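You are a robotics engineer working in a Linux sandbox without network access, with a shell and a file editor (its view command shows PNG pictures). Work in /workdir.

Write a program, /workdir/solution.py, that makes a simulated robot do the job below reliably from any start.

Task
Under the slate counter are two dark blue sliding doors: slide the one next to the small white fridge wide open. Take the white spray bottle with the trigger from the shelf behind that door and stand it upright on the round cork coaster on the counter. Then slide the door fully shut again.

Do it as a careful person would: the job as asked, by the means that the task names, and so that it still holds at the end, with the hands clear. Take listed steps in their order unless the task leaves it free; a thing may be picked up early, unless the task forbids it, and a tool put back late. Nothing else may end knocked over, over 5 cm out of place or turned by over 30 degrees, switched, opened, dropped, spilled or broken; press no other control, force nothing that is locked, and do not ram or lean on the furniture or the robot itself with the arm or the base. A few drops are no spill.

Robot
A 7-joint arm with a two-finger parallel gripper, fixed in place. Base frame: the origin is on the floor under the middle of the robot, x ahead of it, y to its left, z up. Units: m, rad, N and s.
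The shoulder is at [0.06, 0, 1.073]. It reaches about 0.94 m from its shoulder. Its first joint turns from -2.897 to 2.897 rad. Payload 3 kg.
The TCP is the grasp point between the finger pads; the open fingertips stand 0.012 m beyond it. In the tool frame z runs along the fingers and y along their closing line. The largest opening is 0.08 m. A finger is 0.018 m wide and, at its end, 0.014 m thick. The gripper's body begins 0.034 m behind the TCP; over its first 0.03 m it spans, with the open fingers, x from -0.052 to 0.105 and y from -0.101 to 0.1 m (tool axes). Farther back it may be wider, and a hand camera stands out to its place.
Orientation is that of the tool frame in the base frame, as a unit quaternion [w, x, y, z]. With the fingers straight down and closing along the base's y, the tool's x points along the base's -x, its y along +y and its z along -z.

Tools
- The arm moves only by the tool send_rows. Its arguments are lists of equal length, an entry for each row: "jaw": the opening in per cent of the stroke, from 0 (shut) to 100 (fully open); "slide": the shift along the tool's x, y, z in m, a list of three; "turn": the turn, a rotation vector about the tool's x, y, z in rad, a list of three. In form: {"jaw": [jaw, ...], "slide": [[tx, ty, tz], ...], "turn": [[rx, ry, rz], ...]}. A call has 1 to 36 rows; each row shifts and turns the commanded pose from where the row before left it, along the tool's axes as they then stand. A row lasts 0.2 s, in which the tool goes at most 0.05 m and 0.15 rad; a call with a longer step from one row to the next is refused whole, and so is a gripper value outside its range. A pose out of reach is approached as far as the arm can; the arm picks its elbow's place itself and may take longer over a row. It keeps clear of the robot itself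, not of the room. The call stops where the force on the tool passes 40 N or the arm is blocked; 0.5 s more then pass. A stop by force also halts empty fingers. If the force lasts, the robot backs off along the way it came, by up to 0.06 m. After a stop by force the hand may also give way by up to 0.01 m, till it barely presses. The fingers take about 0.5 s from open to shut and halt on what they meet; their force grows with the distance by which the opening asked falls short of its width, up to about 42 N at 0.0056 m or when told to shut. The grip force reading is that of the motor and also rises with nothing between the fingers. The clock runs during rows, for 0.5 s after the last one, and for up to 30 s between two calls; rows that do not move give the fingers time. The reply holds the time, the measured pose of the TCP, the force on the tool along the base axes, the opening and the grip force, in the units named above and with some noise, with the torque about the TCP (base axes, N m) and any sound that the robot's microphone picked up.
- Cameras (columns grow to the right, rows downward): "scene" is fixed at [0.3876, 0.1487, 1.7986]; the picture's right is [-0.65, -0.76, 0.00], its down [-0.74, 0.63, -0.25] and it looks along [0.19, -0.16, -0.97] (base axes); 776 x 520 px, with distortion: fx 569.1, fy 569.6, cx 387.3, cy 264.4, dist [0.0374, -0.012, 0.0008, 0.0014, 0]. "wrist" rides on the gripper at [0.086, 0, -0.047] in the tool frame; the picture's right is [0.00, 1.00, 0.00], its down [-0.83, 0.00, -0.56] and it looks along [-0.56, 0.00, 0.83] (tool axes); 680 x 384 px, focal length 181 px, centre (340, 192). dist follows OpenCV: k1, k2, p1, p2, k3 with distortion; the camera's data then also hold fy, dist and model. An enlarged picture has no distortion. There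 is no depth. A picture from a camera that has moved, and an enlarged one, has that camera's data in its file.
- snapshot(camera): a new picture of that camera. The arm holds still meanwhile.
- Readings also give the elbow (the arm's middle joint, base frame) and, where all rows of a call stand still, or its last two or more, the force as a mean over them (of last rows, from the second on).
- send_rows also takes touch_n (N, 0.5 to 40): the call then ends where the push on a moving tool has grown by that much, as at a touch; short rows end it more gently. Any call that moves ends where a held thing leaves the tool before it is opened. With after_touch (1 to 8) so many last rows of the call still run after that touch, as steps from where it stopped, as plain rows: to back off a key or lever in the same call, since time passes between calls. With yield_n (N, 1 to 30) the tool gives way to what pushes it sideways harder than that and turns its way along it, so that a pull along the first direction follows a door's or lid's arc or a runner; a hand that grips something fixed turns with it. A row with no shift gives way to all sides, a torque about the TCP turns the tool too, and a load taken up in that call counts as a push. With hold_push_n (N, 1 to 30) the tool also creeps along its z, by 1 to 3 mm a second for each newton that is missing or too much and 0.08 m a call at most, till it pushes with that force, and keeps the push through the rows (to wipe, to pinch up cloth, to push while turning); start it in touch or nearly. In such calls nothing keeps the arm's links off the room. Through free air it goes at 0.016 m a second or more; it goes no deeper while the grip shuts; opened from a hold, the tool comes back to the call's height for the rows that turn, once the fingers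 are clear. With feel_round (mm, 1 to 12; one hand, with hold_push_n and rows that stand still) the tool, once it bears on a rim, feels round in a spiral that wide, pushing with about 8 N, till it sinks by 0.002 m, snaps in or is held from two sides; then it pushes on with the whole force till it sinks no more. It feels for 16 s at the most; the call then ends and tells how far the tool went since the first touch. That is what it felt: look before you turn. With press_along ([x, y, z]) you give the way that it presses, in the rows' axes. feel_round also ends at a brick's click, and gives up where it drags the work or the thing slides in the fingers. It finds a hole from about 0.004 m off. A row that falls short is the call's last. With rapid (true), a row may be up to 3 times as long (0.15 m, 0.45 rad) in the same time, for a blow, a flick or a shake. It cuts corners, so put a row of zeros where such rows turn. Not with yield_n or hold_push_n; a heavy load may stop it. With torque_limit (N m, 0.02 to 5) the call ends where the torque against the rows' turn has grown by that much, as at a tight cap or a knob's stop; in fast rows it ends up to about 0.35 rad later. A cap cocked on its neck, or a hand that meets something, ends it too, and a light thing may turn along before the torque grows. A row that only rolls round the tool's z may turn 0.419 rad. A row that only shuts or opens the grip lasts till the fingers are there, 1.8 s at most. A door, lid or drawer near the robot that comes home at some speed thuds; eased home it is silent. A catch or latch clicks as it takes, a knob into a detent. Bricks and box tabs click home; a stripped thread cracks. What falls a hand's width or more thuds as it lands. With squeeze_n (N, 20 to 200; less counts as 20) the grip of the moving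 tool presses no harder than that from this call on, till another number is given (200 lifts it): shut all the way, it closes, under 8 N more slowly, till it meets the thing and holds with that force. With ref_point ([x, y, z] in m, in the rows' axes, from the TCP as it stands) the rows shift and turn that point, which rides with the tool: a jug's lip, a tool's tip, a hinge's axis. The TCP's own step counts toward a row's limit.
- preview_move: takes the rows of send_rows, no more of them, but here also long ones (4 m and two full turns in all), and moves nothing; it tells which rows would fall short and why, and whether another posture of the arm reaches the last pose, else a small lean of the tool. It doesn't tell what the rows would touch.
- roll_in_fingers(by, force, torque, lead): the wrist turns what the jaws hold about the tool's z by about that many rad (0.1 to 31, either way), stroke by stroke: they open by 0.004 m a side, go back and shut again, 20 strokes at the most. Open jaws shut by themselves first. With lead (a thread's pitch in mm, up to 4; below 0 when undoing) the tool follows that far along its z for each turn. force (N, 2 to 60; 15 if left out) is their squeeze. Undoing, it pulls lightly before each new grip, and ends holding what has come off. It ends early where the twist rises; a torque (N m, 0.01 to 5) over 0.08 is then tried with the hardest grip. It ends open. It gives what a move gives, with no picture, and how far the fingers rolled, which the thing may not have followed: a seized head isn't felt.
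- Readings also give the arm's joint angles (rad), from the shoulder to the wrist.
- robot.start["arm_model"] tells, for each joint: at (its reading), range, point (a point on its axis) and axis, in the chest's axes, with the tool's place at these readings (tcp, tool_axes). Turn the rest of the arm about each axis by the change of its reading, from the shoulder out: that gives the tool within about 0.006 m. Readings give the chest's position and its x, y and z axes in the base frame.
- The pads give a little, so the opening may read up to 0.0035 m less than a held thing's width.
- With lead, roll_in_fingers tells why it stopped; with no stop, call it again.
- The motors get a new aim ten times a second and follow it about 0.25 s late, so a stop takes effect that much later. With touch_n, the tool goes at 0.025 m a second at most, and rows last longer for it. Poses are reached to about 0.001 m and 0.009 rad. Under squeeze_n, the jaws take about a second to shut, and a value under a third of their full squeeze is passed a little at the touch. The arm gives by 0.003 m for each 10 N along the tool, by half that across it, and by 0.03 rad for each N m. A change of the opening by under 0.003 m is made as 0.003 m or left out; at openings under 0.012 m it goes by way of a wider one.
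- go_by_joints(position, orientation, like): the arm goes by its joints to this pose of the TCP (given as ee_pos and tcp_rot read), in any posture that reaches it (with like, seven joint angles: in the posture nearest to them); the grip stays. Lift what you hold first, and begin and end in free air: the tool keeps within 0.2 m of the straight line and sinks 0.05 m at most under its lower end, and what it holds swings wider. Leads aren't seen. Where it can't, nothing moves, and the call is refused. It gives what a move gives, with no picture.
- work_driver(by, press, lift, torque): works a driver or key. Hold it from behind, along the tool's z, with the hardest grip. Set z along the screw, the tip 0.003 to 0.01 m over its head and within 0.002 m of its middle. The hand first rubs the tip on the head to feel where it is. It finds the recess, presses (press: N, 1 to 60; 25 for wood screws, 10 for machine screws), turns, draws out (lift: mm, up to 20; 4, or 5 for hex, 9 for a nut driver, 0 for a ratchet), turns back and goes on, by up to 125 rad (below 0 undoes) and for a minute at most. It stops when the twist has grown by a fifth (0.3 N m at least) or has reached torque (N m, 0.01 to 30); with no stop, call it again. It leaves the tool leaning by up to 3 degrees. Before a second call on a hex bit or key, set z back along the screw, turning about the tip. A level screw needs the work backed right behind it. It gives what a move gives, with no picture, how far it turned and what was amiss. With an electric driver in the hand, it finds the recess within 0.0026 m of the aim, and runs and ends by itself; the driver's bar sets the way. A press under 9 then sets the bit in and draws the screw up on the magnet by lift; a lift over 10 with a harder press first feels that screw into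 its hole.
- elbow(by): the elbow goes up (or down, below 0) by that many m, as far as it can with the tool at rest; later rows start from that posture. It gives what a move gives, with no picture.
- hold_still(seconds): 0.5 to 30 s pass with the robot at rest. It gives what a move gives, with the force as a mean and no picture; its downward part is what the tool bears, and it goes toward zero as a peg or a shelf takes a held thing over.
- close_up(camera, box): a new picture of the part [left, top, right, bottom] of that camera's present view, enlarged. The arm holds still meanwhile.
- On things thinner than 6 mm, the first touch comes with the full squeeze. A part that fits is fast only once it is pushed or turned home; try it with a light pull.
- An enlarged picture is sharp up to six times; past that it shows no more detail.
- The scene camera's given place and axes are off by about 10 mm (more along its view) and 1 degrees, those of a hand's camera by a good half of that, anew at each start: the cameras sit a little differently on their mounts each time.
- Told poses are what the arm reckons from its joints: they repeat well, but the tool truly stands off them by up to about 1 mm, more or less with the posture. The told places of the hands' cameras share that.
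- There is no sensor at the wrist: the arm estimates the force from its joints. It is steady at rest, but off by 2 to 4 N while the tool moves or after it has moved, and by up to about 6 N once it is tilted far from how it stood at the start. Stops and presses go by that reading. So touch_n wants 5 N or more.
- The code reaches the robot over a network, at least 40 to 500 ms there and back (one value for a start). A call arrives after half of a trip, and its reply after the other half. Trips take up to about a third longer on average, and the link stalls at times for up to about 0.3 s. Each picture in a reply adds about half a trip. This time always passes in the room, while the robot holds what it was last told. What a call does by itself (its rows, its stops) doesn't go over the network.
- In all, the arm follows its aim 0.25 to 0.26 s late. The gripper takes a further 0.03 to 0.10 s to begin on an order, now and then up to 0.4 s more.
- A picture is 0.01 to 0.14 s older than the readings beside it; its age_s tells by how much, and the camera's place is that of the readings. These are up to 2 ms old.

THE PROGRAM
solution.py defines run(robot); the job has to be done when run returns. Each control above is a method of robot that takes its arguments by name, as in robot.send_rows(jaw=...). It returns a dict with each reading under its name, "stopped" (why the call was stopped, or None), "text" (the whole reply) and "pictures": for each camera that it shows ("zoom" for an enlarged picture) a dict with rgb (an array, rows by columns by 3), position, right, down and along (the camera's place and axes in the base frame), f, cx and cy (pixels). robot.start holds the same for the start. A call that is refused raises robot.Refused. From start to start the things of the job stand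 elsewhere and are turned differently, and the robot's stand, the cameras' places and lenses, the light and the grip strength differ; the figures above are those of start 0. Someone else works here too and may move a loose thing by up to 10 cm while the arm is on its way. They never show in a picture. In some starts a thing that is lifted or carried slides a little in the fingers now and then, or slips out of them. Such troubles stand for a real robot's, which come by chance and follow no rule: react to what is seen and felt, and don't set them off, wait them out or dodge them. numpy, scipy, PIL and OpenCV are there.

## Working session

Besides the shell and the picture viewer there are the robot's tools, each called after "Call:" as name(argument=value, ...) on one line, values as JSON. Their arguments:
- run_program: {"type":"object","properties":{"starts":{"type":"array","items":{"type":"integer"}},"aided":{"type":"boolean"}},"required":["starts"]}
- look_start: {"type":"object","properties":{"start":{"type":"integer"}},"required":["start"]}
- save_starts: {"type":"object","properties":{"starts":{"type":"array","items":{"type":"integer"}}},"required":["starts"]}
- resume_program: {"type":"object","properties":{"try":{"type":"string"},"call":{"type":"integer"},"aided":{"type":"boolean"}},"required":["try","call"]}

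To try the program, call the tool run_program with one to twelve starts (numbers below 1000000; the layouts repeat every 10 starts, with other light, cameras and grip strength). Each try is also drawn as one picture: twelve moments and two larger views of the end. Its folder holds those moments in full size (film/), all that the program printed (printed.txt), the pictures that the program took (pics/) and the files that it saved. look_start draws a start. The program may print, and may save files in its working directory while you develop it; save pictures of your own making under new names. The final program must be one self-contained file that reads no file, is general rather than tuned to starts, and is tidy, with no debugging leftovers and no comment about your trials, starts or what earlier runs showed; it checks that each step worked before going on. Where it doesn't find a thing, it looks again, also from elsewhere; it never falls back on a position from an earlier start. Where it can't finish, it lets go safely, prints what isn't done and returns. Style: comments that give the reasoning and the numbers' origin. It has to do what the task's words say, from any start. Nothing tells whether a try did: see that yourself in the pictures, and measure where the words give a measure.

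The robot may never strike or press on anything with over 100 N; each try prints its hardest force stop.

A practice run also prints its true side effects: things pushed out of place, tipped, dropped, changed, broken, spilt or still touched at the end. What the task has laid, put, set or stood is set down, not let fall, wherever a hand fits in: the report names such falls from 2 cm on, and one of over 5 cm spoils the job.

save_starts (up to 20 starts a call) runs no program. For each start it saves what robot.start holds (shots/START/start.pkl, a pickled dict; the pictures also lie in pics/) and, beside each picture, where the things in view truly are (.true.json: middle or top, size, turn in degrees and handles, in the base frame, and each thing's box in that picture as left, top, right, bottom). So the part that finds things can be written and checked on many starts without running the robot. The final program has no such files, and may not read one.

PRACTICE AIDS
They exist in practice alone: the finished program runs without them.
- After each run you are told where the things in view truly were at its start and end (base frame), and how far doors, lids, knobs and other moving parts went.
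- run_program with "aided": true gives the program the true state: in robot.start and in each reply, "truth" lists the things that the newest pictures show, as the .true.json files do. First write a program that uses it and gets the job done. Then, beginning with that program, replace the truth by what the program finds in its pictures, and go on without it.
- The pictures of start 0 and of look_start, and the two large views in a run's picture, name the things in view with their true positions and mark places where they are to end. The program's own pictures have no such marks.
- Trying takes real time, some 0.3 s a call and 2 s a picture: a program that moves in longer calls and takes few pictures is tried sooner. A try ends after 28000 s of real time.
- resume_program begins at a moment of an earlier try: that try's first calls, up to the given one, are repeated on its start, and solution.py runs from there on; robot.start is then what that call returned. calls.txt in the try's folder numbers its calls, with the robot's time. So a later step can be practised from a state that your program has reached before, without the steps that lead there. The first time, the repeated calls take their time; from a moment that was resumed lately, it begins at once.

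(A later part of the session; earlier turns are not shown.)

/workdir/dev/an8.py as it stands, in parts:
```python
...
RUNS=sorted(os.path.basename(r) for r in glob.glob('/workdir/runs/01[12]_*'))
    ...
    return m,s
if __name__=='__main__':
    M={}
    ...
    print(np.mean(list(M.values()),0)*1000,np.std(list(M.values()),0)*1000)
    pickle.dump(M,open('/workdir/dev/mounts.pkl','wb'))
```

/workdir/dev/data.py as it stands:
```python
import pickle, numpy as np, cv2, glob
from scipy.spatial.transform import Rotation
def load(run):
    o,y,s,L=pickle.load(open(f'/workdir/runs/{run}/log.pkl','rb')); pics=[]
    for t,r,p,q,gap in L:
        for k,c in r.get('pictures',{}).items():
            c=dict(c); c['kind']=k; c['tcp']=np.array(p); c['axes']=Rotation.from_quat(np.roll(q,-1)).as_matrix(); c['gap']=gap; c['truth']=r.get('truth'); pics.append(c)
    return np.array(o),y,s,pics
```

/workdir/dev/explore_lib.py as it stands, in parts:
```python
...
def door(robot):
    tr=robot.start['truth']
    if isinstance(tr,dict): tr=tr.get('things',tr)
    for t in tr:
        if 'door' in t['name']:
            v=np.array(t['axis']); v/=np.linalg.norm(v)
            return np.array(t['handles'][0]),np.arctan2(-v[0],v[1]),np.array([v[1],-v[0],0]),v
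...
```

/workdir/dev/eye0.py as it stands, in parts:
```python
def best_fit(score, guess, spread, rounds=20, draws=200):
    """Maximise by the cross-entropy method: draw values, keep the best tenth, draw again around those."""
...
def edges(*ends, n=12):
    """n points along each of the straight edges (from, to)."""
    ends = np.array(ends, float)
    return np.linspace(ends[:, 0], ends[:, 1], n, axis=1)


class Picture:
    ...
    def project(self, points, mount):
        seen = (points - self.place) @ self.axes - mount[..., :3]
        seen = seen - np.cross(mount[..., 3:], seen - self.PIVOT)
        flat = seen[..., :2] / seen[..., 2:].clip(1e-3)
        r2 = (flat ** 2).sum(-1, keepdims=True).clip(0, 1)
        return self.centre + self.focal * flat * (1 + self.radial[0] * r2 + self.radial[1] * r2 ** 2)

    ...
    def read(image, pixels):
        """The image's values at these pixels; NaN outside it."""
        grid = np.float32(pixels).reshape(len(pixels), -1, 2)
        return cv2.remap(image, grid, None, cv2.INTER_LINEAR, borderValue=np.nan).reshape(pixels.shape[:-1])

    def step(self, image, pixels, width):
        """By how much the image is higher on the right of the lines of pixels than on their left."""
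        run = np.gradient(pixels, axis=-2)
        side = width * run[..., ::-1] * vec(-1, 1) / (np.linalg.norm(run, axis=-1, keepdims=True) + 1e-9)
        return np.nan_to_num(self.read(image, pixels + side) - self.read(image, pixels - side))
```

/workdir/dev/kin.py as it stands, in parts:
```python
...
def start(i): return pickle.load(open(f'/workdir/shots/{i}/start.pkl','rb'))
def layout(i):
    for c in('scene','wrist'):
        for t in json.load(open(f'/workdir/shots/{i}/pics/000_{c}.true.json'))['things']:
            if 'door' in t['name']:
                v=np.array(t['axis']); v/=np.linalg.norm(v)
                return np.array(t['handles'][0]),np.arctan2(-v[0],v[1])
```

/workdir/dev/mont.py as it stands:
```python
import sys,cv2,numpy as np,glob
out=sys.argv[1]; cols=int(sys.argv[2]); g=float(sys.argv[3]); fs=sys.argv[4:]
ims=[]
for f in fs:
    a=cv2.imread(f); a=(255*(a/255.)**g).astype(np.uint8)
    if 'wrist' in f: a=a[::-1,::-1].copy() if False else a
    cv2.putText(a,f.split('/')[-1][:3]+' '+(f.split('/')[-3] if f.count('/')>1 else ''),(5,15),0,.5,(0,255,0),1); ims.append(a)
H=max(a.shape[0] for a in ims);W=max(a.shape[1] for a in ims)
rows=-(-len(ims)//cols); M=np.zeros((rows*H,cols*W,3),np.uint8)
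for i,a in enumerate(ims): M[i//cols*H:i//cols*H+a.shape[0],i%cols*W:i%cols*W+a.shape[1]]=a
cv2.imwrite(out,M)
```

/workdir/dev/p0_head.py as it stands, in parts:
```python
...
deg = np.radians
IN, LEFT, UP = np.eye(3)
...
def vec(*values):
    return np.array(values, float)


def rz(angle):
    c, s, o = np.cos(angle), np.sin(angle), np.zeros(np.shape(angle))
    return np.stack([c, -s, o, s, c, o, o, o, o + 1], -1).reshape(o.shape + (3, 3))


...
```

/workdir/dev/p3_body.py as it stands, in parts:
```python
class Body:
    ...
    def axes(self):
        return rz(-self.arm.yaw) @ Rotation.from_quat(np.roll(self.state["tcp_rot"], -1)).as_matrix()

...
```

View /workdir/dev/m.png

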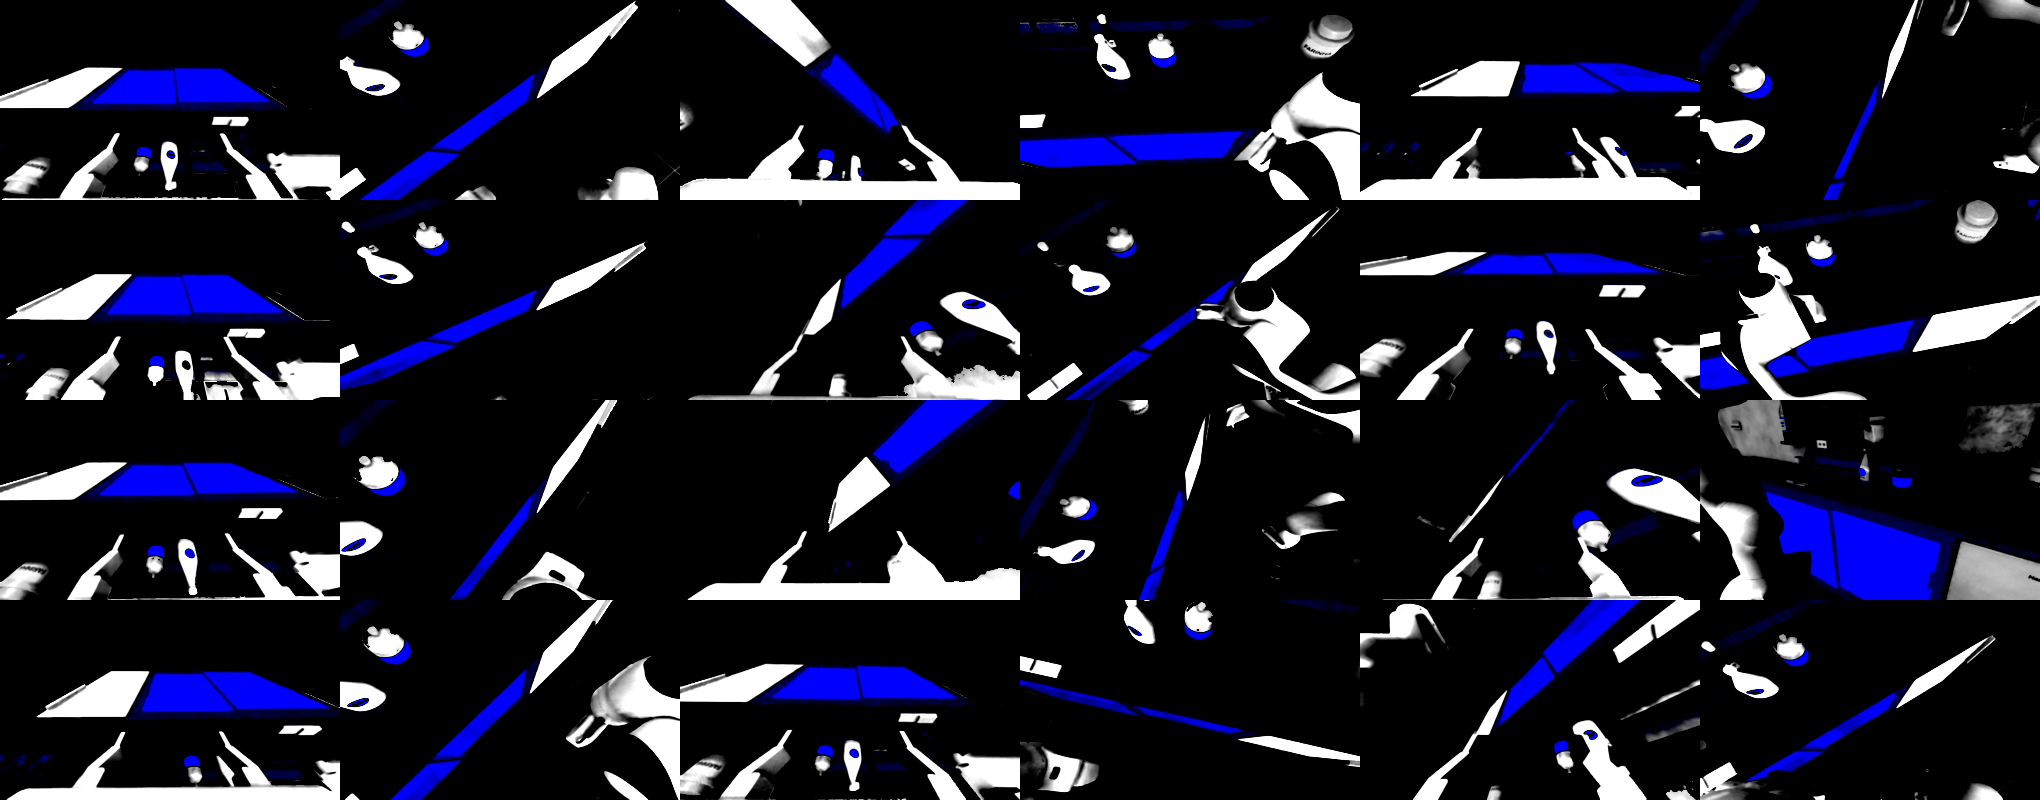

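```bash
cd /workdir; cat > dev/an11.py <<'E'
exec(open('/workdir/dev/an8.py').read().split("if __name__")[0])
import kin
def classes(d):
    pic=Picture(d)
    h,w=pic.light.shape
    px=np.stack(np.meshgrid(np.arange(4,w,8),np.arange(4,h,8)),-1).reshape(-1,2)
    L=np.log(cv2.GaussianBlur(pic.rgb,(0,0),1.5)+12)
    r,g,b=L[px[:,1],px[:,0]].T
    c=b-(r+g)/2; c-=np.median(c); l=(r+g+b)/3; l-=np.median(l); rg=r-g; rg-=np.median(rg)
    blue=((c-0.08)/0.12).clip(0,1)*(l<0.6); white=((l-0.5)/0.3).clip(0,1)*((0.2-np.abs(c))/0.1).clip(0,1)*(np.abs(rg)<0.1)
    rays=np.c_[(px-pic.centre)/pic.focal,np.ones(len(px))]@pic.axes.T
    return np.tile(pic.place,(len(px),1)),rays,blue,white
def coarse(pics):
    o,d,blue,white=[np.concatenate(x) for x in zip(*[classes(p) for p in pics])]
    o,d=np.float32(o),np.float32(d)
    gb=blue-0.35*(1-white); gw=0.5*(white-0.5)
    def score(x):
        c,s=np.float32(np.cos(x[:,:1])),np.float32(np.sin(x[:,:1])); x=np.float32(x)
        t=(x[:,1:2]-o[:,0]*c-o[:,1]*s)/(d[:,0]*c+d[:,1]*s)
        v=(o[:,1]+t*d[:,1])*c-(o[:,0]+t*d[:,0])*s-x[:,2:]; z=o[:,2]+t*d[:,2]
        f=(t>0)&(np.abs(z-0.45)<0.39)
        return ((f&(np.abs(v-0.57)<0.59))@gb+(f&(np.abs(v+0.35)<0.29))@gw)/blue.sum()
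    G=np.stack(np.meshgrid(deg(np.arange(-90,91,6)),np.arange(0.4,0.9,0.05),np.arange(-0.6,0.4,0.2)),-1).reshape(-1,3)
    g=G[score(G).argmax()]
    return best_fit(score,g,[0.06,0.04,0.12],rounds=12)
for i in range(40):
    s=kin.start(i); h,y=kin.layout(i); t=time.time()
    out=[]
    for ks in (('wrist','scene'),('wrist',),('scene',)):
        x,sc=coarse([s['pictures'][k] for k in ks])
        e=(rz(x[0])@vec(x[1],x[2],0)-h*[1,1,0])@rz(y)
        out.append('%5.1f %5.0f %5.0f  %.2f'%(np.degrees(x[0]-y),e[0]*1e3,e[1]*1e3,sc))
    print(i,' | '.join(out),round(time.time()-t,2))
E
python dev/an11.py
```

```text
0  -0.1   -27    20  0.62 |   0.0   -38    28  0.64 |  -0.1   -26     1  0.61 1.29
1  -1.8   -53    13  0.47 |  -0.3   -26    32  0.58 |  -0.2   -56    13  0.45 1.0
2   0.6   -18   -12  0.58 |  -0.3   -14   -13  0.78 |   1.5    -7    11  0.53 1.05
3  -0.4   -10    28  0.54 |   0.3    -1    21  0.63 |  -0.9   -17    17  0.48 0.85
4   0.5    -4     0  0.52 |   0.6     4    -6  0.66 |   0.0   -11   110  0.27 0.96
5   0.3   -32   -17  0.61 |   2.0     7   -42  0.64 |   0.6   -34   -26  0.64 0.87
6   0.8   -16    32  0.59 |   2.0   -21   -10  0.62 |   0.7   -14   -16  0.58 0.9
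7  -0.2     8    20  0.58 |   2.5     6   -17  0.66 |  -0.2     9    -1  0.55 0.87
8   0.5    -3    52  0.47 |  -0.3   -13    26  0.55 |   0.5    -4    76  0.39 0.86
9   0.2   -17    -6  0.60 |  -0.1   -30    19  0.62 |   0.1   -13    -9  0.61 1.11
10   1.3    -2    23  0.59 |   1.1    -8     3  0.69 |   1.2    -3   114  0.49 1.0
11   0.7   -17    54  0.34 |   0.2   -18    14  0.39 |   6.8   -83   780  0.47 1.01
12   1.1     3   -32  0.57 |  -0.8   -17   -22  0.27 |   2.6     8   -37  0.61 0.89
13   1.2    -9     6  0.56 |   1.6    -8   -22  0.66 |   0.9   -14    45  0.41 0.91
14  -0.1   -42    -6  0.47 |   0.2   -11   -16  0.63 |  -0.2   -44    21  0.38 0.83
15  -0.3   -29    44  0.50 |   1.3    -8     1  0.63 |  -0.4   -30    70  0.37 0.88
16   0.9    -9    -5  0.56 |   0.2    -3   -10  0.67 |   0.7   -11    51  0.41 0.95
17   0.1   -37    -9  0.56 |   0.9    -7   -26  0.66 |   0.5   -39    23  0.53 0.92
18  -0.7   -16    11  0.39 |   0.2   -20    19  0.29 |  -0.7   -14    20  0.46 0.98
19  -0.0   -32    11  0.50 |   1.0    -2    10  0.64 |  -0.4   -41    -2  0.46 0.84
20   0.6   -10     9  0.59 |   0.7   -18    -3  0.66 |   0.3   -12    39  0.54 1.0
21   0.8   -10   -16  0.54 |  12.5  -357  1681  0.00 |   2.1    12   -17  0.57 0.85
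22   0.1   -17   -23  0.61 |   0.3   -11     7  0.78 |  -0.5   -23   -14  0.60 0.84
23  -0.2   -20   -12  0.60 |   0.3   -28     8  0.65 |  -0.7   -19   -24  0.60 0.81
24   0.8   -36    -1  0.53 |   1.1   -10    -3  0.63 |   0.7   -37    -4  0.50 0.9
25  -0.2   -12    18  0.61 |   1.6    -3   -23  0.66 |  -0.5   -12    32  0.57 1.06
26   0.6   -27    50  0.45 |   0.2   -27    30  0.57 | -135.9 -1806   203  0.00 1.01
27   1.0     4    26  0.46 |   0.2   -25    -6  0.64 |   0.9     3    89  0.27 0.91
28   0.2   -19    63  0.34 |   1.0   -12    14  0.47 |   0.1   -19    81  0.24 0.88
29  -0.4   -19    -4  0.55 |   0.9   -20   -12  0.62 |  -1.5   -29   -43  0.56 1.1
30   0.7    -7    -7  0.54 |   0.9    -6   -13  0.63 |  -0.1   -15    16  0.47 0.88
31   0.8    -3    40  0.21 |   0.3   -16    -4  0.41 |   9.7   -51   -58  0.00 0.95
32   0.7    -0    43  0.56 |   1.2    -0    -9  0.61 |   0.2    -3   115  0.57 1.05
33  -0.5   -22    40  0.56 |  -0.1   -31     6  0.66 | -12.3  -126   323  0.00 1.03
34   1.0   -18   -13  0.61 |   1.0   -19   -14  0.63 |   0.3   -16   -14  0.59 0.9
35  -0.9   -21    31  0.47 |   0.9   -25   -31  0.60 |  -1.3   -20    69  0.39 0.94
36  -0.8    -0    30  0.38 |   0.4   -12     2  0.51 |  -0.4     3    37  0.31 1.06
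37  -0.0   -34    14  0.60 |   1.2   -14     1  0.64 |  -0.0   -34     8  0.58 0.97
38  -0.4   -23    28  0.48 |   0.2   -24    38  0.56 |  -0.8   -25    29  0.40 0.9
39   0.1     4    25  0.61 |   1.6     9    -7  0.66 |  -0.2     3    -8  0.59 0.96/workdir/dev/an11.py:19: RuntimeWarning: divide by zero encountered in divide
  t=(x[:,1:2]-o[:,0]*c-o[:,1]*s)/(d[:,0]*c+d[:,1]*s)
```

```bash
cd /workdir; cat > dev/an12.py <<'E'
exec(open('/workdir/dev/an8.py').read().split("if __name__")[0])
M=pickle.load(open('/workdir/dev/mounts.pkl','rb'))
def blue(pic): return cv2.GaussianBlur(np.log((pic.rgb[...,2]+12)/(pic.rgb[...,0]+12)),(0,0),0.8)
# u, v, z0, z1, light, blue
DE=np.array([(0.014,-0.009,0.45,0.78,1,-1),(0.0125,-0.0285,0.45,0.78,-1,0),(-0.0135,-0.033,0.45,0.78,1,0),(-0.014,-0.061,0.45,0.78,1,0),
 (-0.0115,0.579,0.3,0.7,-1,0),(0.004,0.579,0.3,0.7,-1,0),(0.013,0.576,0.3,0.7,1,1),(-0.011,0.006,0.5,0.62,0,-1),(-0.011,-0.006,0.5,0.62,-1,0)])
def dedges(DE): return edges(*[((u,v,a),(u,v,b)) for u,v,a,b,_,_ in DE],n=16)
def prep(w):
    p=Picture(w); p.blue=blue(p); return p
def parts(pics,x,m,w,DE=DE):
    # x: yaw, ox, oy, rx, ry, rz
    P=np.einsum('nij,ekj->neki',rz(x[:,0]),dedges(DE))+np.c_[x[:,1:3],np.zeros(len(x))][:,None,None]
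    mm=(m+np.c_[np.zeros((len(x),3)),x[:,3:]])[:,None,None]
    out=[]
    for p in pics:
        px=p.project(P,mm)
        out.append([np.tanh(p.step(p.light,px,w)/0.4).mean(-1),np.tanh(p.step(p.blue,px,w+.7)/0.15).mean(-1)])
    return np.array(out)  # pic, chan, n, edge
def score(pics,x,m,w,DE=DE): 
    return np.einsum('pcne,ec->n',parts(pics,x,m,w,DE),DE[:,4:])/len(pics)-0.01*(x[:,3:]**2).sum(1)/0.008**2
if __name__=='__main__':
  T=[]
  for r in RUNS:
    o,y,s,P=data.load(r); pics=[prep(p) for p in P if p['kind']=='wrist'][:3]
    x0=np.r_[y,o[:2],0,0,0]
    line=r.ljust(12)
    for sel in ([0],[0,1],[0,1,2]):
        ps=[pics[i] for i in sel]
        x,sc=best_fit(lambda x:score(ps,x,M[r],1.0),x0,[.005,.002,.002,.005,.005,.002],rounds=25)
        e=np.r_[x[1:3]-o[:2],0]@rz(y)
        line+=' | %5.2f %5.1f %5.1f  r %5.1f %5.1f %5.1f s %.2f'%(np.degrees(x[0]-y),e[0]*1e3,e[1]*1e3,*(x[3:]*1e3),sc)
    print(line); T.append(parts(pics,x[None],M[r],1.0)[:,:,0])
  np.set_printoptions(precision=2); print(np.mean(T,0))
E
python dev/an12.py
```

```text
011_start0   | -1.11  -6.8   9.5  r -10.0   1.4  -2.3 s 6.52 |  0.75   3.2   0.5  r -11.5  -6.1  -8.9 s 4.02 |  0.64   2.7   0.5  r -11.9  -5.0  -7.7 s 3.26
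011_start3   | -1.35  -9.8   7.5  r   4.5  -3.0   4.8 s 5.59 |  0.76   3.7   0.1  r   5.6  -8.7  -6.6 s 3.96 |  0.63   3.2   0.1  r   6.0  -8.0  -5.0 s 3.20
012_start1   | -0.65  -5.7  10.8  r  -2.4   6.1 -10.3 s 6.14 |  0.74   1.9   0.8  r  -0.2   2.3 -12.5 s 3.84 |  0.63   1.5   0.8  r   0.5   3.3 -11.4 s 3.00
012_start10  | -1.23  -8.2  10.0  r  -2.0  -1.6   2.9 s 7.31 |  1.31   5.1   0.6  r  -3.8 -15.1  -6.6 s 4.69 |  0.58   2.2   0.3  r  -1.2  -7.7   0.4 s 3.86
012_start13  | -0.83  -6.1  10.6  r  -3.0   5.9  -7.6 s 6.41 |  0.27   0.2   0.0  r  -0.4   3.4  -1.7 s 3.91 |  0.62   1.8  -0.6  r  -0.4  -0.4  -2.3 s 3.17
012_start16  | -0.55  -4.0   3.2  r   2.1   1.0  -0.3 s 4.97 |  0.11  -0.0   0.0  r   3.3   0.6  -8.4 s 3.60 |  0.62   1.6   0.4  r   3.7  -5.8 -12.1 s 3.13
012_start2   | -0.77  -4.8   6.9  r  -4.5  -0.2  -0.7 s 5.68 |  0.28   1.0   1.2  r  -3.7  -0.8  -9.9 s 3.67 |  0.27   0.9   1.3  r  -4.6  -3.3  -5.2 s 2.85
012_start22  | -0.93  -5.1   9.0  r   0.4   0.6  -1.4 s 6.42 |  0.23   2.1  -0.1  r  -1.0   2.6  -4.0 s 3.94 |  0.55   3.5   0.1  r  -0.6  -2.2  -5.2 s 3.08
012_start4   | -0.47  -5.9  10.4  r   7.3   3.7  -4.2 s 7.00 |  1.47   5.3   1.0  r   8.6  -1.1 -13.7 s 4.59 |  0.84   2.4   0.3  r   5.0   5.5  -6.5 s 3.75
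012_start5   | -1.38 -11.4   9.3  r  10.4   1.8  -3.3 s 5.31 |  0.36   1.9   0.1  r   8.5   2.9  -6.7 s 3.72 |  0.61   2.6   0.3  r   8.1  -0.8  -7.0 s 3.22
012_start6   | -0.77  -6.8   6.1  r  -3.6  -3.9   3.6 s 4.35 |  0.94   3.4   0.1  r   0.6  -9.1 -13.3 s 3.29 |  0.60   2.6  -0.1  r   1.9  -5.2 -10.7 s 3.05
012_start7   | -1.51  -9.8  13.8  r   4.2   0.4  -1.7 s 6.77 |  0.83   2.2   1.0  r   7.8 -12.9  -5.1 s 4.24 |  0.70   1.7   0.8  r   7.5 -11.3  -3.4 s 3.40
012_start8   | -1.76 -12.2  10.2  r   7.0  -3.5   0.5 s 6.07 |  0.82   4.8  -0.2  r   8.5 -11.7  -5.9 s 3.88 |  0.34   3.3  -0.5  r   9.2  -6.8  -1.4 s 3.19
012_start9   | -1.51 -10.9   8.5  r  -6.4  -0.8   0.5 s 5.13 |  0.71   3.7  -0.7  r  -7.7  -5.0  -8.7 s 3.46 |  0.69   3.3  -0.5  r  -8.5  -7.2  -5.8 s 2.81
[[[ 0.58 -0.77  0.65  0.1  -0.6  -0.68  0.69  0.19 -0.27]
  [-0.29  0.12 -0.11 -0.32  0.19 -0.22  0.56 -0.1   0.04]]

 [[ 0.26 -0.48  0.34 -0.07 -0.04 -0.08  0.02  0.36 -0.46]
  [-0.11 -0.03 -0.04 -0.11  0.   -0.02  0.07 -0.73  0.04]]

 [[ 0.19 -0.34  0.34  0.01  0.   -0.02  0.    0.17 -0.2 ]
  [-0.08 -0.01 -0.02 -0.06  0.   -0.    0.02 -0.68  0.06]]]
```

```bash
cd /workdir; cat > dev/an13.py <<'E'
exec(open('/workdir/dev/an12.py').read().split("if __name__")[0])
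D={}
for r in RUNS:
    o,y,s,P=data.load(r); D[r]=([prep(p) for p in P if p['kind']=='wrist'][:3],np.r_[y,o[:2],0,0,0])
DE=DE.copy(); DE[3,4:]=0,-1; DE[7,4:]=0.5,-1; DE[0,4:]=1,-.5
for it in range(4):
    X={}
    for r,(pics,x0) in D.items():
        X[r]=best_fit(lambda x:score(pics,x,M[r],1.0,DE),x0,[1e-7,1e-7,1e-7,.005,.005,.002],rounds=10,draws=100)[0]
    for e in range(len(DE)):
        def f(c):
            cand=np.tile(DE[e],(len(c),1)); cand[:,:2]=c
            return sum(np.einsum('pcne,ec->e',parts(D[r][0],X[r][None],M[r],1.0,cand),cand[:,4:]) for r in RUNS)/len(RUNS)
        DE[e,:2],sc=best_fit(f,DE[e,:2],[.002,.002],rounds=8,draws=100)
    print(DE[:,:2].T, np.mean([x[3:] for x in X.values()],0)*1e3)
print(np.array([x[3:] for x in X.values()]).T*1e3)
pickle.dump((DE,X),open('/workdir/dev/door.pkl','wb'))
for r,(pics,x0) in D.items():
    line=r.ljust(12);o=x0[1:3];y=x0[0]
    for sel in ([0],[0,1],[0,1,2]):
        ps=[pics[i] for i in sel]
        x,sc=best_fit(lambda x:score(ps,x,M[r],1.0,DE),x0,[.005,.002,.002,.005,.005,.002],rounds=25)
        e=np.r_[x[1:3]-o[:2],0]@rz(y)
        line+=' | %5.2f %5.1f %5.1f  r %5.1f %5.1f %5.1f s %.2f'%(np.degrees(x[0]-y),e[0]*1e3,e[1]*1e3,*(x[3:]*1e3),sc)
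    print(line)
E
python dev/an13.py
```

```text
Traceback (most recent call last):
  File "/workdir/dev/an13.py", line 1, in <module>
    exec(open('/workdir/dev/an12.py').read().split("if __name__")[0])
    ~~~~^^^^^^^^^^^^^^^^^^^^^^^^^^^^^^^^^^^^^^^^^^^^^^^^^^^^^^^^^^^^^
  File "<string>", line 1
    exec(open('/workdir/dev/an8.py').read().split("
                                                  ^
SyntaxError: unterminated string literal (detected at line 1)
```

```bash
cd /workdir; sed -i '1s/.*/exec(open("\/workdir\/dev\/an12.py").read().split("\\nif __name__")[0])/' dev/an13.py; time python dev/an13.py
```

```text
[[ 0.0157  0.0119 -0.0144 -0.015  -0.0101  0.0042  0.0128 -0.0057 -0.0082]
 [-0.01   -0.0285 -0.0324 -0.0609  0.5815  0.5801  0.5757  0.0054 -0.0055]] [-0.8043  3.7046 -2.0972]
[[ 0.0158  0.0118 -0.0143 -0.0148 -0.0093  0.0053  0.0136 -0.0053 -0.0076]
 [-0.01   -0.0285 -0.0323 -0.0611  0.5833  0.5827  0.5777  0.0055 -0.0055]] [ 0.0656  2.5498 -0.0095]
[[ 0.016   0.012  -0.0142 -0.0144 -0.0088  0.0054  0.0137 -0.0051 -0.0074]
 [-0.01   -0.0286 -0.0323 -0.0614  0.5848  0.5831  0.5779  0.0055 -0.0055]] [0.8144 2.1001 0.0635]
[[ 0.0162  0.0121 -0.014  -0.0143 -0.0088  0.0056  0.0137 -0.005  -0.0072]
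 [-0.01   -0.0286 -0.0324 -0.0615  0.5848  0.5835  0.578   0.0055 -0.0055]] [ 1.3483  1.8344 -0.0144]
[[-8.6318  2.8549  1.9227  1.8929  1.6222  0.0206 -4.0327 -2.3986 12.6881  8.1323 -1.7144  8.4472  2.9864 -4.9132]
 [ 0.9474 -2.8665 12.1854 -2.3086  7.6345  2.8812 -2.1902  2.153  13.388   4.1935  2.1256 -0.4475 -5.9331 -6.0809]
 [-1.835   1.8966 -5.7105  3.2418 -1.2945 -3.6265  4.862  -0.2472 -0.6337 -0.3744 -5.0657  1.3507  3.5269  3.7083]]
011_start0   |  0.27   1.4  -2.1  r  -9.6  -1.5   2.0 s 7.04 |  0.21   0.5   0.4  r  -9.8  -3.4  -1.8 s 5.04 |  0.22   0.6   0.5  r  -9.4  -3.9  -1.8 s 4.21
011_start3   | -0.51  -2.7   1.9  r   7.1  -1.3   3.3 s 6.19 |  0.24   1.0  -0.1  r   3.8  -4.9  -0.7 s 4.98 |  0.16   0.6   0.0  r   3.8  -4.4  -0.1 s 4.17
012_start1   |  0.50   1.5   0.1  r   0.4   5.4  -8.1 s 7.11 |  0.26   0.4   0.4  r   0.3   7.3  -6.2 s 5.18 |  0.23   0.2   0.6  r   0.1   7.3  -6.0 s 4.18
012_start10  |  0.44   1.8  -2.8  r  -1.1  -4.6   5.5 s 7.72 |  0.04  -0.5   0.0  r  -0.8  -4.7   6.4 s 5.83 |  0.25   0.4   0.2  r   0.4  -5.6   1.7 s 4.94
012_start13  |  0.50   1.8  -0.6  r  -0.1   2.6  -3.8 s 7.43 |  0.12   0.2  -0.5  r   0.2   7.8  -2.6 s 5.33 |  0.19   0.5  -0.4  r  -0.0   6.6  -3.1 s 4.26
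012_start16  |  0.02   0.5  -0.1  r   1.6   1.8  -1.7 s 5.33 | -0.13   0.3  -0.6  r   1.6   5.3  -2.3 s 4.53 |  0.21   1.1  -0.3  r   1.3   1.8  -7.3 s 4.07
012_start2   |  0.58   3.5  -3.8  r  -1.7  -2.2   1.0 s 5.99 |  0.39   1.7   0.8  r  -1.3  -4.2  -6.8 s 4.27 |  0.31   1.3   0.9  r  -1.3  -3.6  -6.4 s 3.39
012_start22  |  0.04   0.9   0.1  r   1.2   0.7  -0.3 s 7.00 |  0.41   2.4   0.1  r   0.8  -3.7  -2.7 s 5.05 |  0.34   2.2  -0.0  r   1.3  -1.9  -3.3 s 4.03
012_start4   |  0.45  -0.2   3.1  r   7.6   3.6  -5.2 s 7.53 |  0.54   0.9   0.5  r   5.8   7.0  -4.5 s 5.39 |  0.39   0.3   0.3  r   5.4   8.7  -2.7 s 4.53
012_start5   |  0.04   0.2   0.3  r  11.8   1.5  -0.7 s 6.02 |  0.32   0.8   0.4  r   8.3   0.0  -4.0 s 4.49 |  0.29   0.6   0.4  r   8.1   0.1  -3.4 s 3.88
012_start6   | -0.22  -0.7   0.9  r  -0.4   5.8  -8.2 s 4.53 | -0.24   0.2  -0.8  r  -1.3   8.3  -5.1 s 3.95 | -0.04   0.7  -0.5  r   0.2   4.3  -5.8 s 3.66
012_start7   | -0.00  -0.6   0.2  r   7.0  -1.6   2.5 s 7.62 |  0.19   0.1   0.4  r   7.3  -4.0   0.7 s 5.67 |  0.16   0.1   0.3  r   7.2  -3.3   1.0 s 4.68
012_start8   | -0.39  -1.5   1.5  r   9.5  -5.4   4.6 s 6.46 | -0.11   0.3  -0.5  r   5.2  -3.0   2.2 s 4.91 |  0.01   0.9  -0.3  r   7.7  -5.9   2.2 s 4.18
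012_start9   | -0.37  -1.9   0.9  r  -5.2  -0.1   0.6 s 5.46 |  0.11   0.8  -0.9  r  -6.6  -2.1  -1.0 s 4.15 |  0.06   0.6  -0.7  r  -4.9  -2.3  -0.9 s 3.49
real	0m23.:00s
user	0m23.550s
sys	0m0.589s
```

```bash
cd /workdir; python dev/mont.py dev/m.png 3 0.8 runs/012_start2/pics/{053_wrist,054_zoom,056_wrist,057_zoom,068_wrist,069_zoom,075_wrist,085_wrist,093_wrist,099_wrist,104_wrist,111_wrist}.png; ls runs/012_start22/pics/*.png | xargs -n1 basename | tr '\n' ' ';  ls runs/012_start5/pics/*.png | xargs -n1 basename | tr '\n' ' '
```

```text
000_scene.png 000_wrist.png 007_wrist.png 008_zoom.png 012_wrist.png 014_wrist.png 015_zoom.png 035_wrist.png 037_wrist.png 039_zoom.png 057_wrist.png 058_zoom.png 061_wrist.png 062_zoom.png 066_wrist.png 073_wrist.png 074_zoom.png 077_wrist.png 080_wrist.png 082_wrist.png 089_wrist.png 098_wrist.png 100_wrist.png 101_scene.png 104_wrist.png 112_wrist.png 113_scene.png 124_wrist.png 126_wrist.png 127_zoom.png 145_wrist.png 147_wrist.png 148_zoom.png 166_wrist.png 167_scene.png 000_scene.png 000_wrist.png 007_wrist.png 008_zoom.png 012_wrist.png 015_wrist.png 016_zoom.png 044_wrist.png 046_wrist.png 047_zoom.png 067_wrist.png 068_zoom.png 070_wrist.png 072_zoom.png 089_wrist.png 090_zoom.png 093_wrist.png 097_wrist.png 104_wrist.png 114_wrist.png 115_zoom.png 117_wrist.png 118_zoom.png 123_wrist.png 124_zoom.png 126_wrist.png 127_zoom.png 133_wrist.png 134_zoom.png 136_wrist.png 137_zoom.png 
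```

View /workdir/dev/m.png

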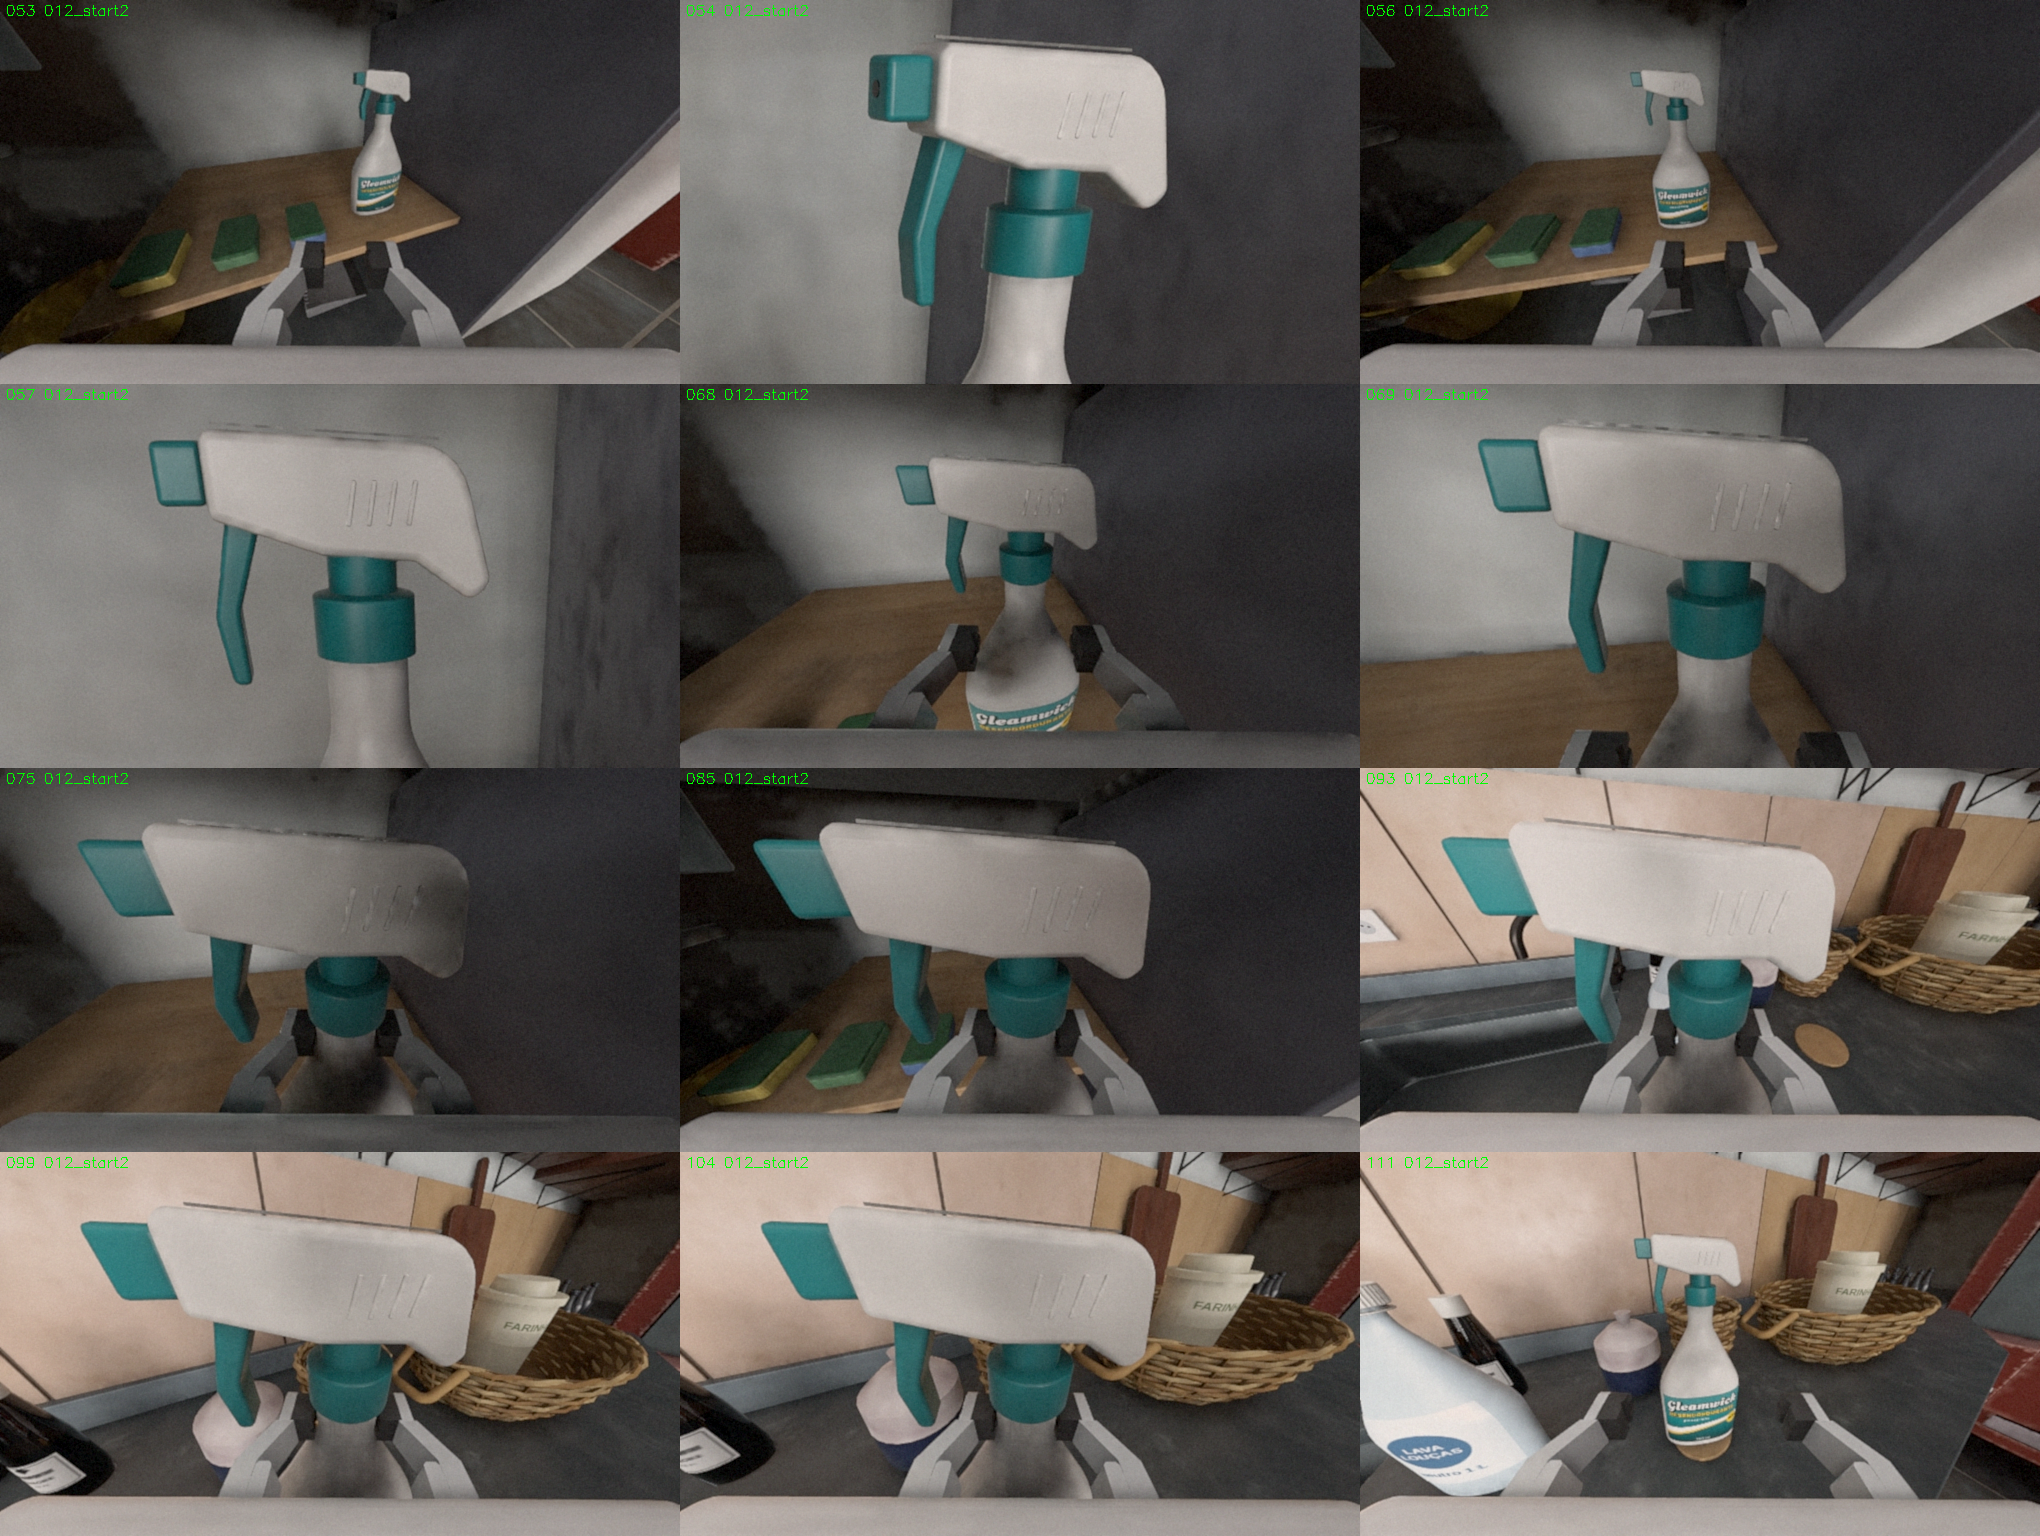

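```bash
cd /workdir; cat > dev/an14.py <<'E'
exec(open('/workdir/dev/an8.py').read().split("\nif __name__")[0])
M=pickle.load(open('/workdir/dev/mounts.pkl','rb')); DE,X=pickle.load(open('/workdir/dev/door.pkl','rb'))
MM={r:M[r]+np.r_[0,0,0,X[r][3:]] for r in RUNS}
def teal(p):
    r,g,b=np.moveaxis(p.rgb,2,0)
    return (((np.minimum(g,b)-r)/(g+12)-0.22)/0.12).clip(-1,1)
def tube(r,z0,z1): return np.array([(r*np.cos(a),r*np.sin(a),z) for a in np.arange(16)*np.pi/8 for z in (z0,z1)])
def slab(h,*o): return np.array([(x,y,z) for y,z in o for x in (-h,h)])
G0=np.array([.0155,.209,.228,.0105, .005,.034,.043,.040,.0475,.225,.035,.040,.203, .0075,.058,.2535,.269, .012,.045,.251,.012,.24])
def model(G):
    cr,c0,c1,sr, th,ta,tb,tc,td,tz,te,tf,t0, nh,ny,n0,n1, hh,hy,hz,hy2,hz2=G
    return [(tube(cr,c0,c1),1),(tube(sr,c1,.25),1),(slab(th,(ta,.252),(tb,.252),(tc,tz),(td,tz)),1),(slab(th,(te,t0),(tf,t0),(tc,tz),(td,tz)),1),
      (slab(nh,(.044,n0),(.044,n1),(ny,n0),(ny,n1)),1),(slab(hh,(hy,.27),(hy,hz),(hy2,hz2),(-.035,hz2),(-.03,.27)),0)]
def draw(p,m,foot,R,parts):
    c=np.zeros(p.light.shape,np.uint8)
    for P,t in parts:
        cv2.fillConvexPoly(c,cv2.convexHull(np.int32(16*p.project(foot+P@R.T,m).clip(-2000,2000))),t,cv2.LINE_8,4)
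    return c
def bottle(w):
    for t in w['truth'] or []:
        if 'bottle' in t['name'] and 'desen' in t['name']: return t
V=[]
for r in RUNS:
    o,y,s,P=data.load(r); last=None
    for w in P:
        t=bottle(w) or last; last=t
        if w['kind']=='scene' or not t or t['tilt']!=0 or abs(t['foot_top_z'][0]-0.44)>1e-4: continue
        if w['kind']=='zoom' and abs(w['cy']+43.6)<1: continue
        R=rz(deg(t['yaw']+90)); foot=np.array(t['centre'])*[1,1,0]+0.44*UP-R@LEFT*0.0025
        d=np.linalg.norm(foot+0.22*UP-w['position'])
        if w['f']/d<1500 or ((w['tcp']-o)@rz(y))[1]>0.35: continue
        p=Picture(w); p.teal=teal(p); V.append((r,p,foot,R,w['f']/d,w))
if __name__=='__main__':
    print(len(V))
    off=np.zeros((len(V),3)); G=G0.copy()
    for it in range(3):
        parts=model(G)
        for i,(r,p,foot,R,k,w) in enumerate(V):
            side=p.axes[:,0]
            off[i]=best_fit(lambda x:np.array([(draw(p,MM[r],foot+a,R,parts)*p.teal).sum() for a in x]),off[i],[.0003,.001,.0006],rounds=5,draws=40)[0]
        print('off',np.median([o@v[3] for o,v in zip(off,V)],0)*1e3,np.std([o@v[3] for o,v in zip(off,V)],0)*1e3)
        S=V[it::3]; O=off[it::3]-np.array([v[3]@np.median([o@v[3] for o,v in zip(off,V)],0) for v in S])*[0,0,1]
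        G,sc=best_fit(lambda Gs:np.array([sum((draw(p,MM[r],foot+a,R,pp)*p.teal).sum()/k**2 for (r,p,foot,R,k,w),a in zip(S,O)) for pp in map(model,Gs)]),G,np.full(len(G),.0006),rounds=12,draws=150)
        print(G,sc/len(S))
    pickle.dump(G,open('/workdir/dev/G.pkl','wb'))
    ims=[]
    for (r,p,foot,R,k,w),a in list(zip(V,off))[::8][:12]:
        im=(255*(p.rgb[:,:,::-1]/255)**.7).astype(np.uint8).copy(); c=draw(p,MM[r],foot+a,R,model(G))
        im[(c-cv2.erode(c,None))>0]=(0,0,255); t=(p.teal>0).astype(np.uint8); im[(t-cv2.erode(t,None))>0,1]=255; ims.append(im)
    ims+=[ims[0]*0]*(12-len(ims))
    cv2.imwrite('/workdir/dev/m.png',np.vstack([np.hstack(ims[i:i+3]) for i in range(0,12,3)]))
E
time python dev/an14.py
```

```text
70
off [ 0.8993 -1.339  -1.4924] [1.3406 1.3379 0.8698]
[0.0158 0.2085 0.2253 0.0103 0.0046 0.0342 0.0408 0.0393 0.0464 0.2226 0.0376 0.0451 0.2015 0.0079 0.0578 0.2523 0.2669 0.0111 0.0445 0.2518 0.0135 0.238 ] 0.0015619529180221365
off [ 1.0839 -1.192   0.0782] [1.0122 1.0887 0.794 ]
[0.0159 0.2086 0.2244 0.0102 0.006  0.0323 0.039  0.0397 0.0469 0.2219 0.0415 0.0441 0.2012 0.0078 0.0578 0.2523 0.2672 0.0107 0.0444 0.2491 0.0146 0.2384] 0.0016270472046225391
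off [ 1.1374 -1.2459  0.1173] [0.9815 1.1158 0.7688]
[0.016  0.2086 0.2247 0.0102 0.0061 0.0317 0.0391 0.04   0.0467 0.2221 0.0412 0.044  0.2015 0.0077 0.0579 0.2523 0.2673 0.0106 0.0444 0.2494 0.0147 0.2386] 0.0016813021175034399
real	1m3.074s
user	1m2.779s
sys	0m0.435s
```

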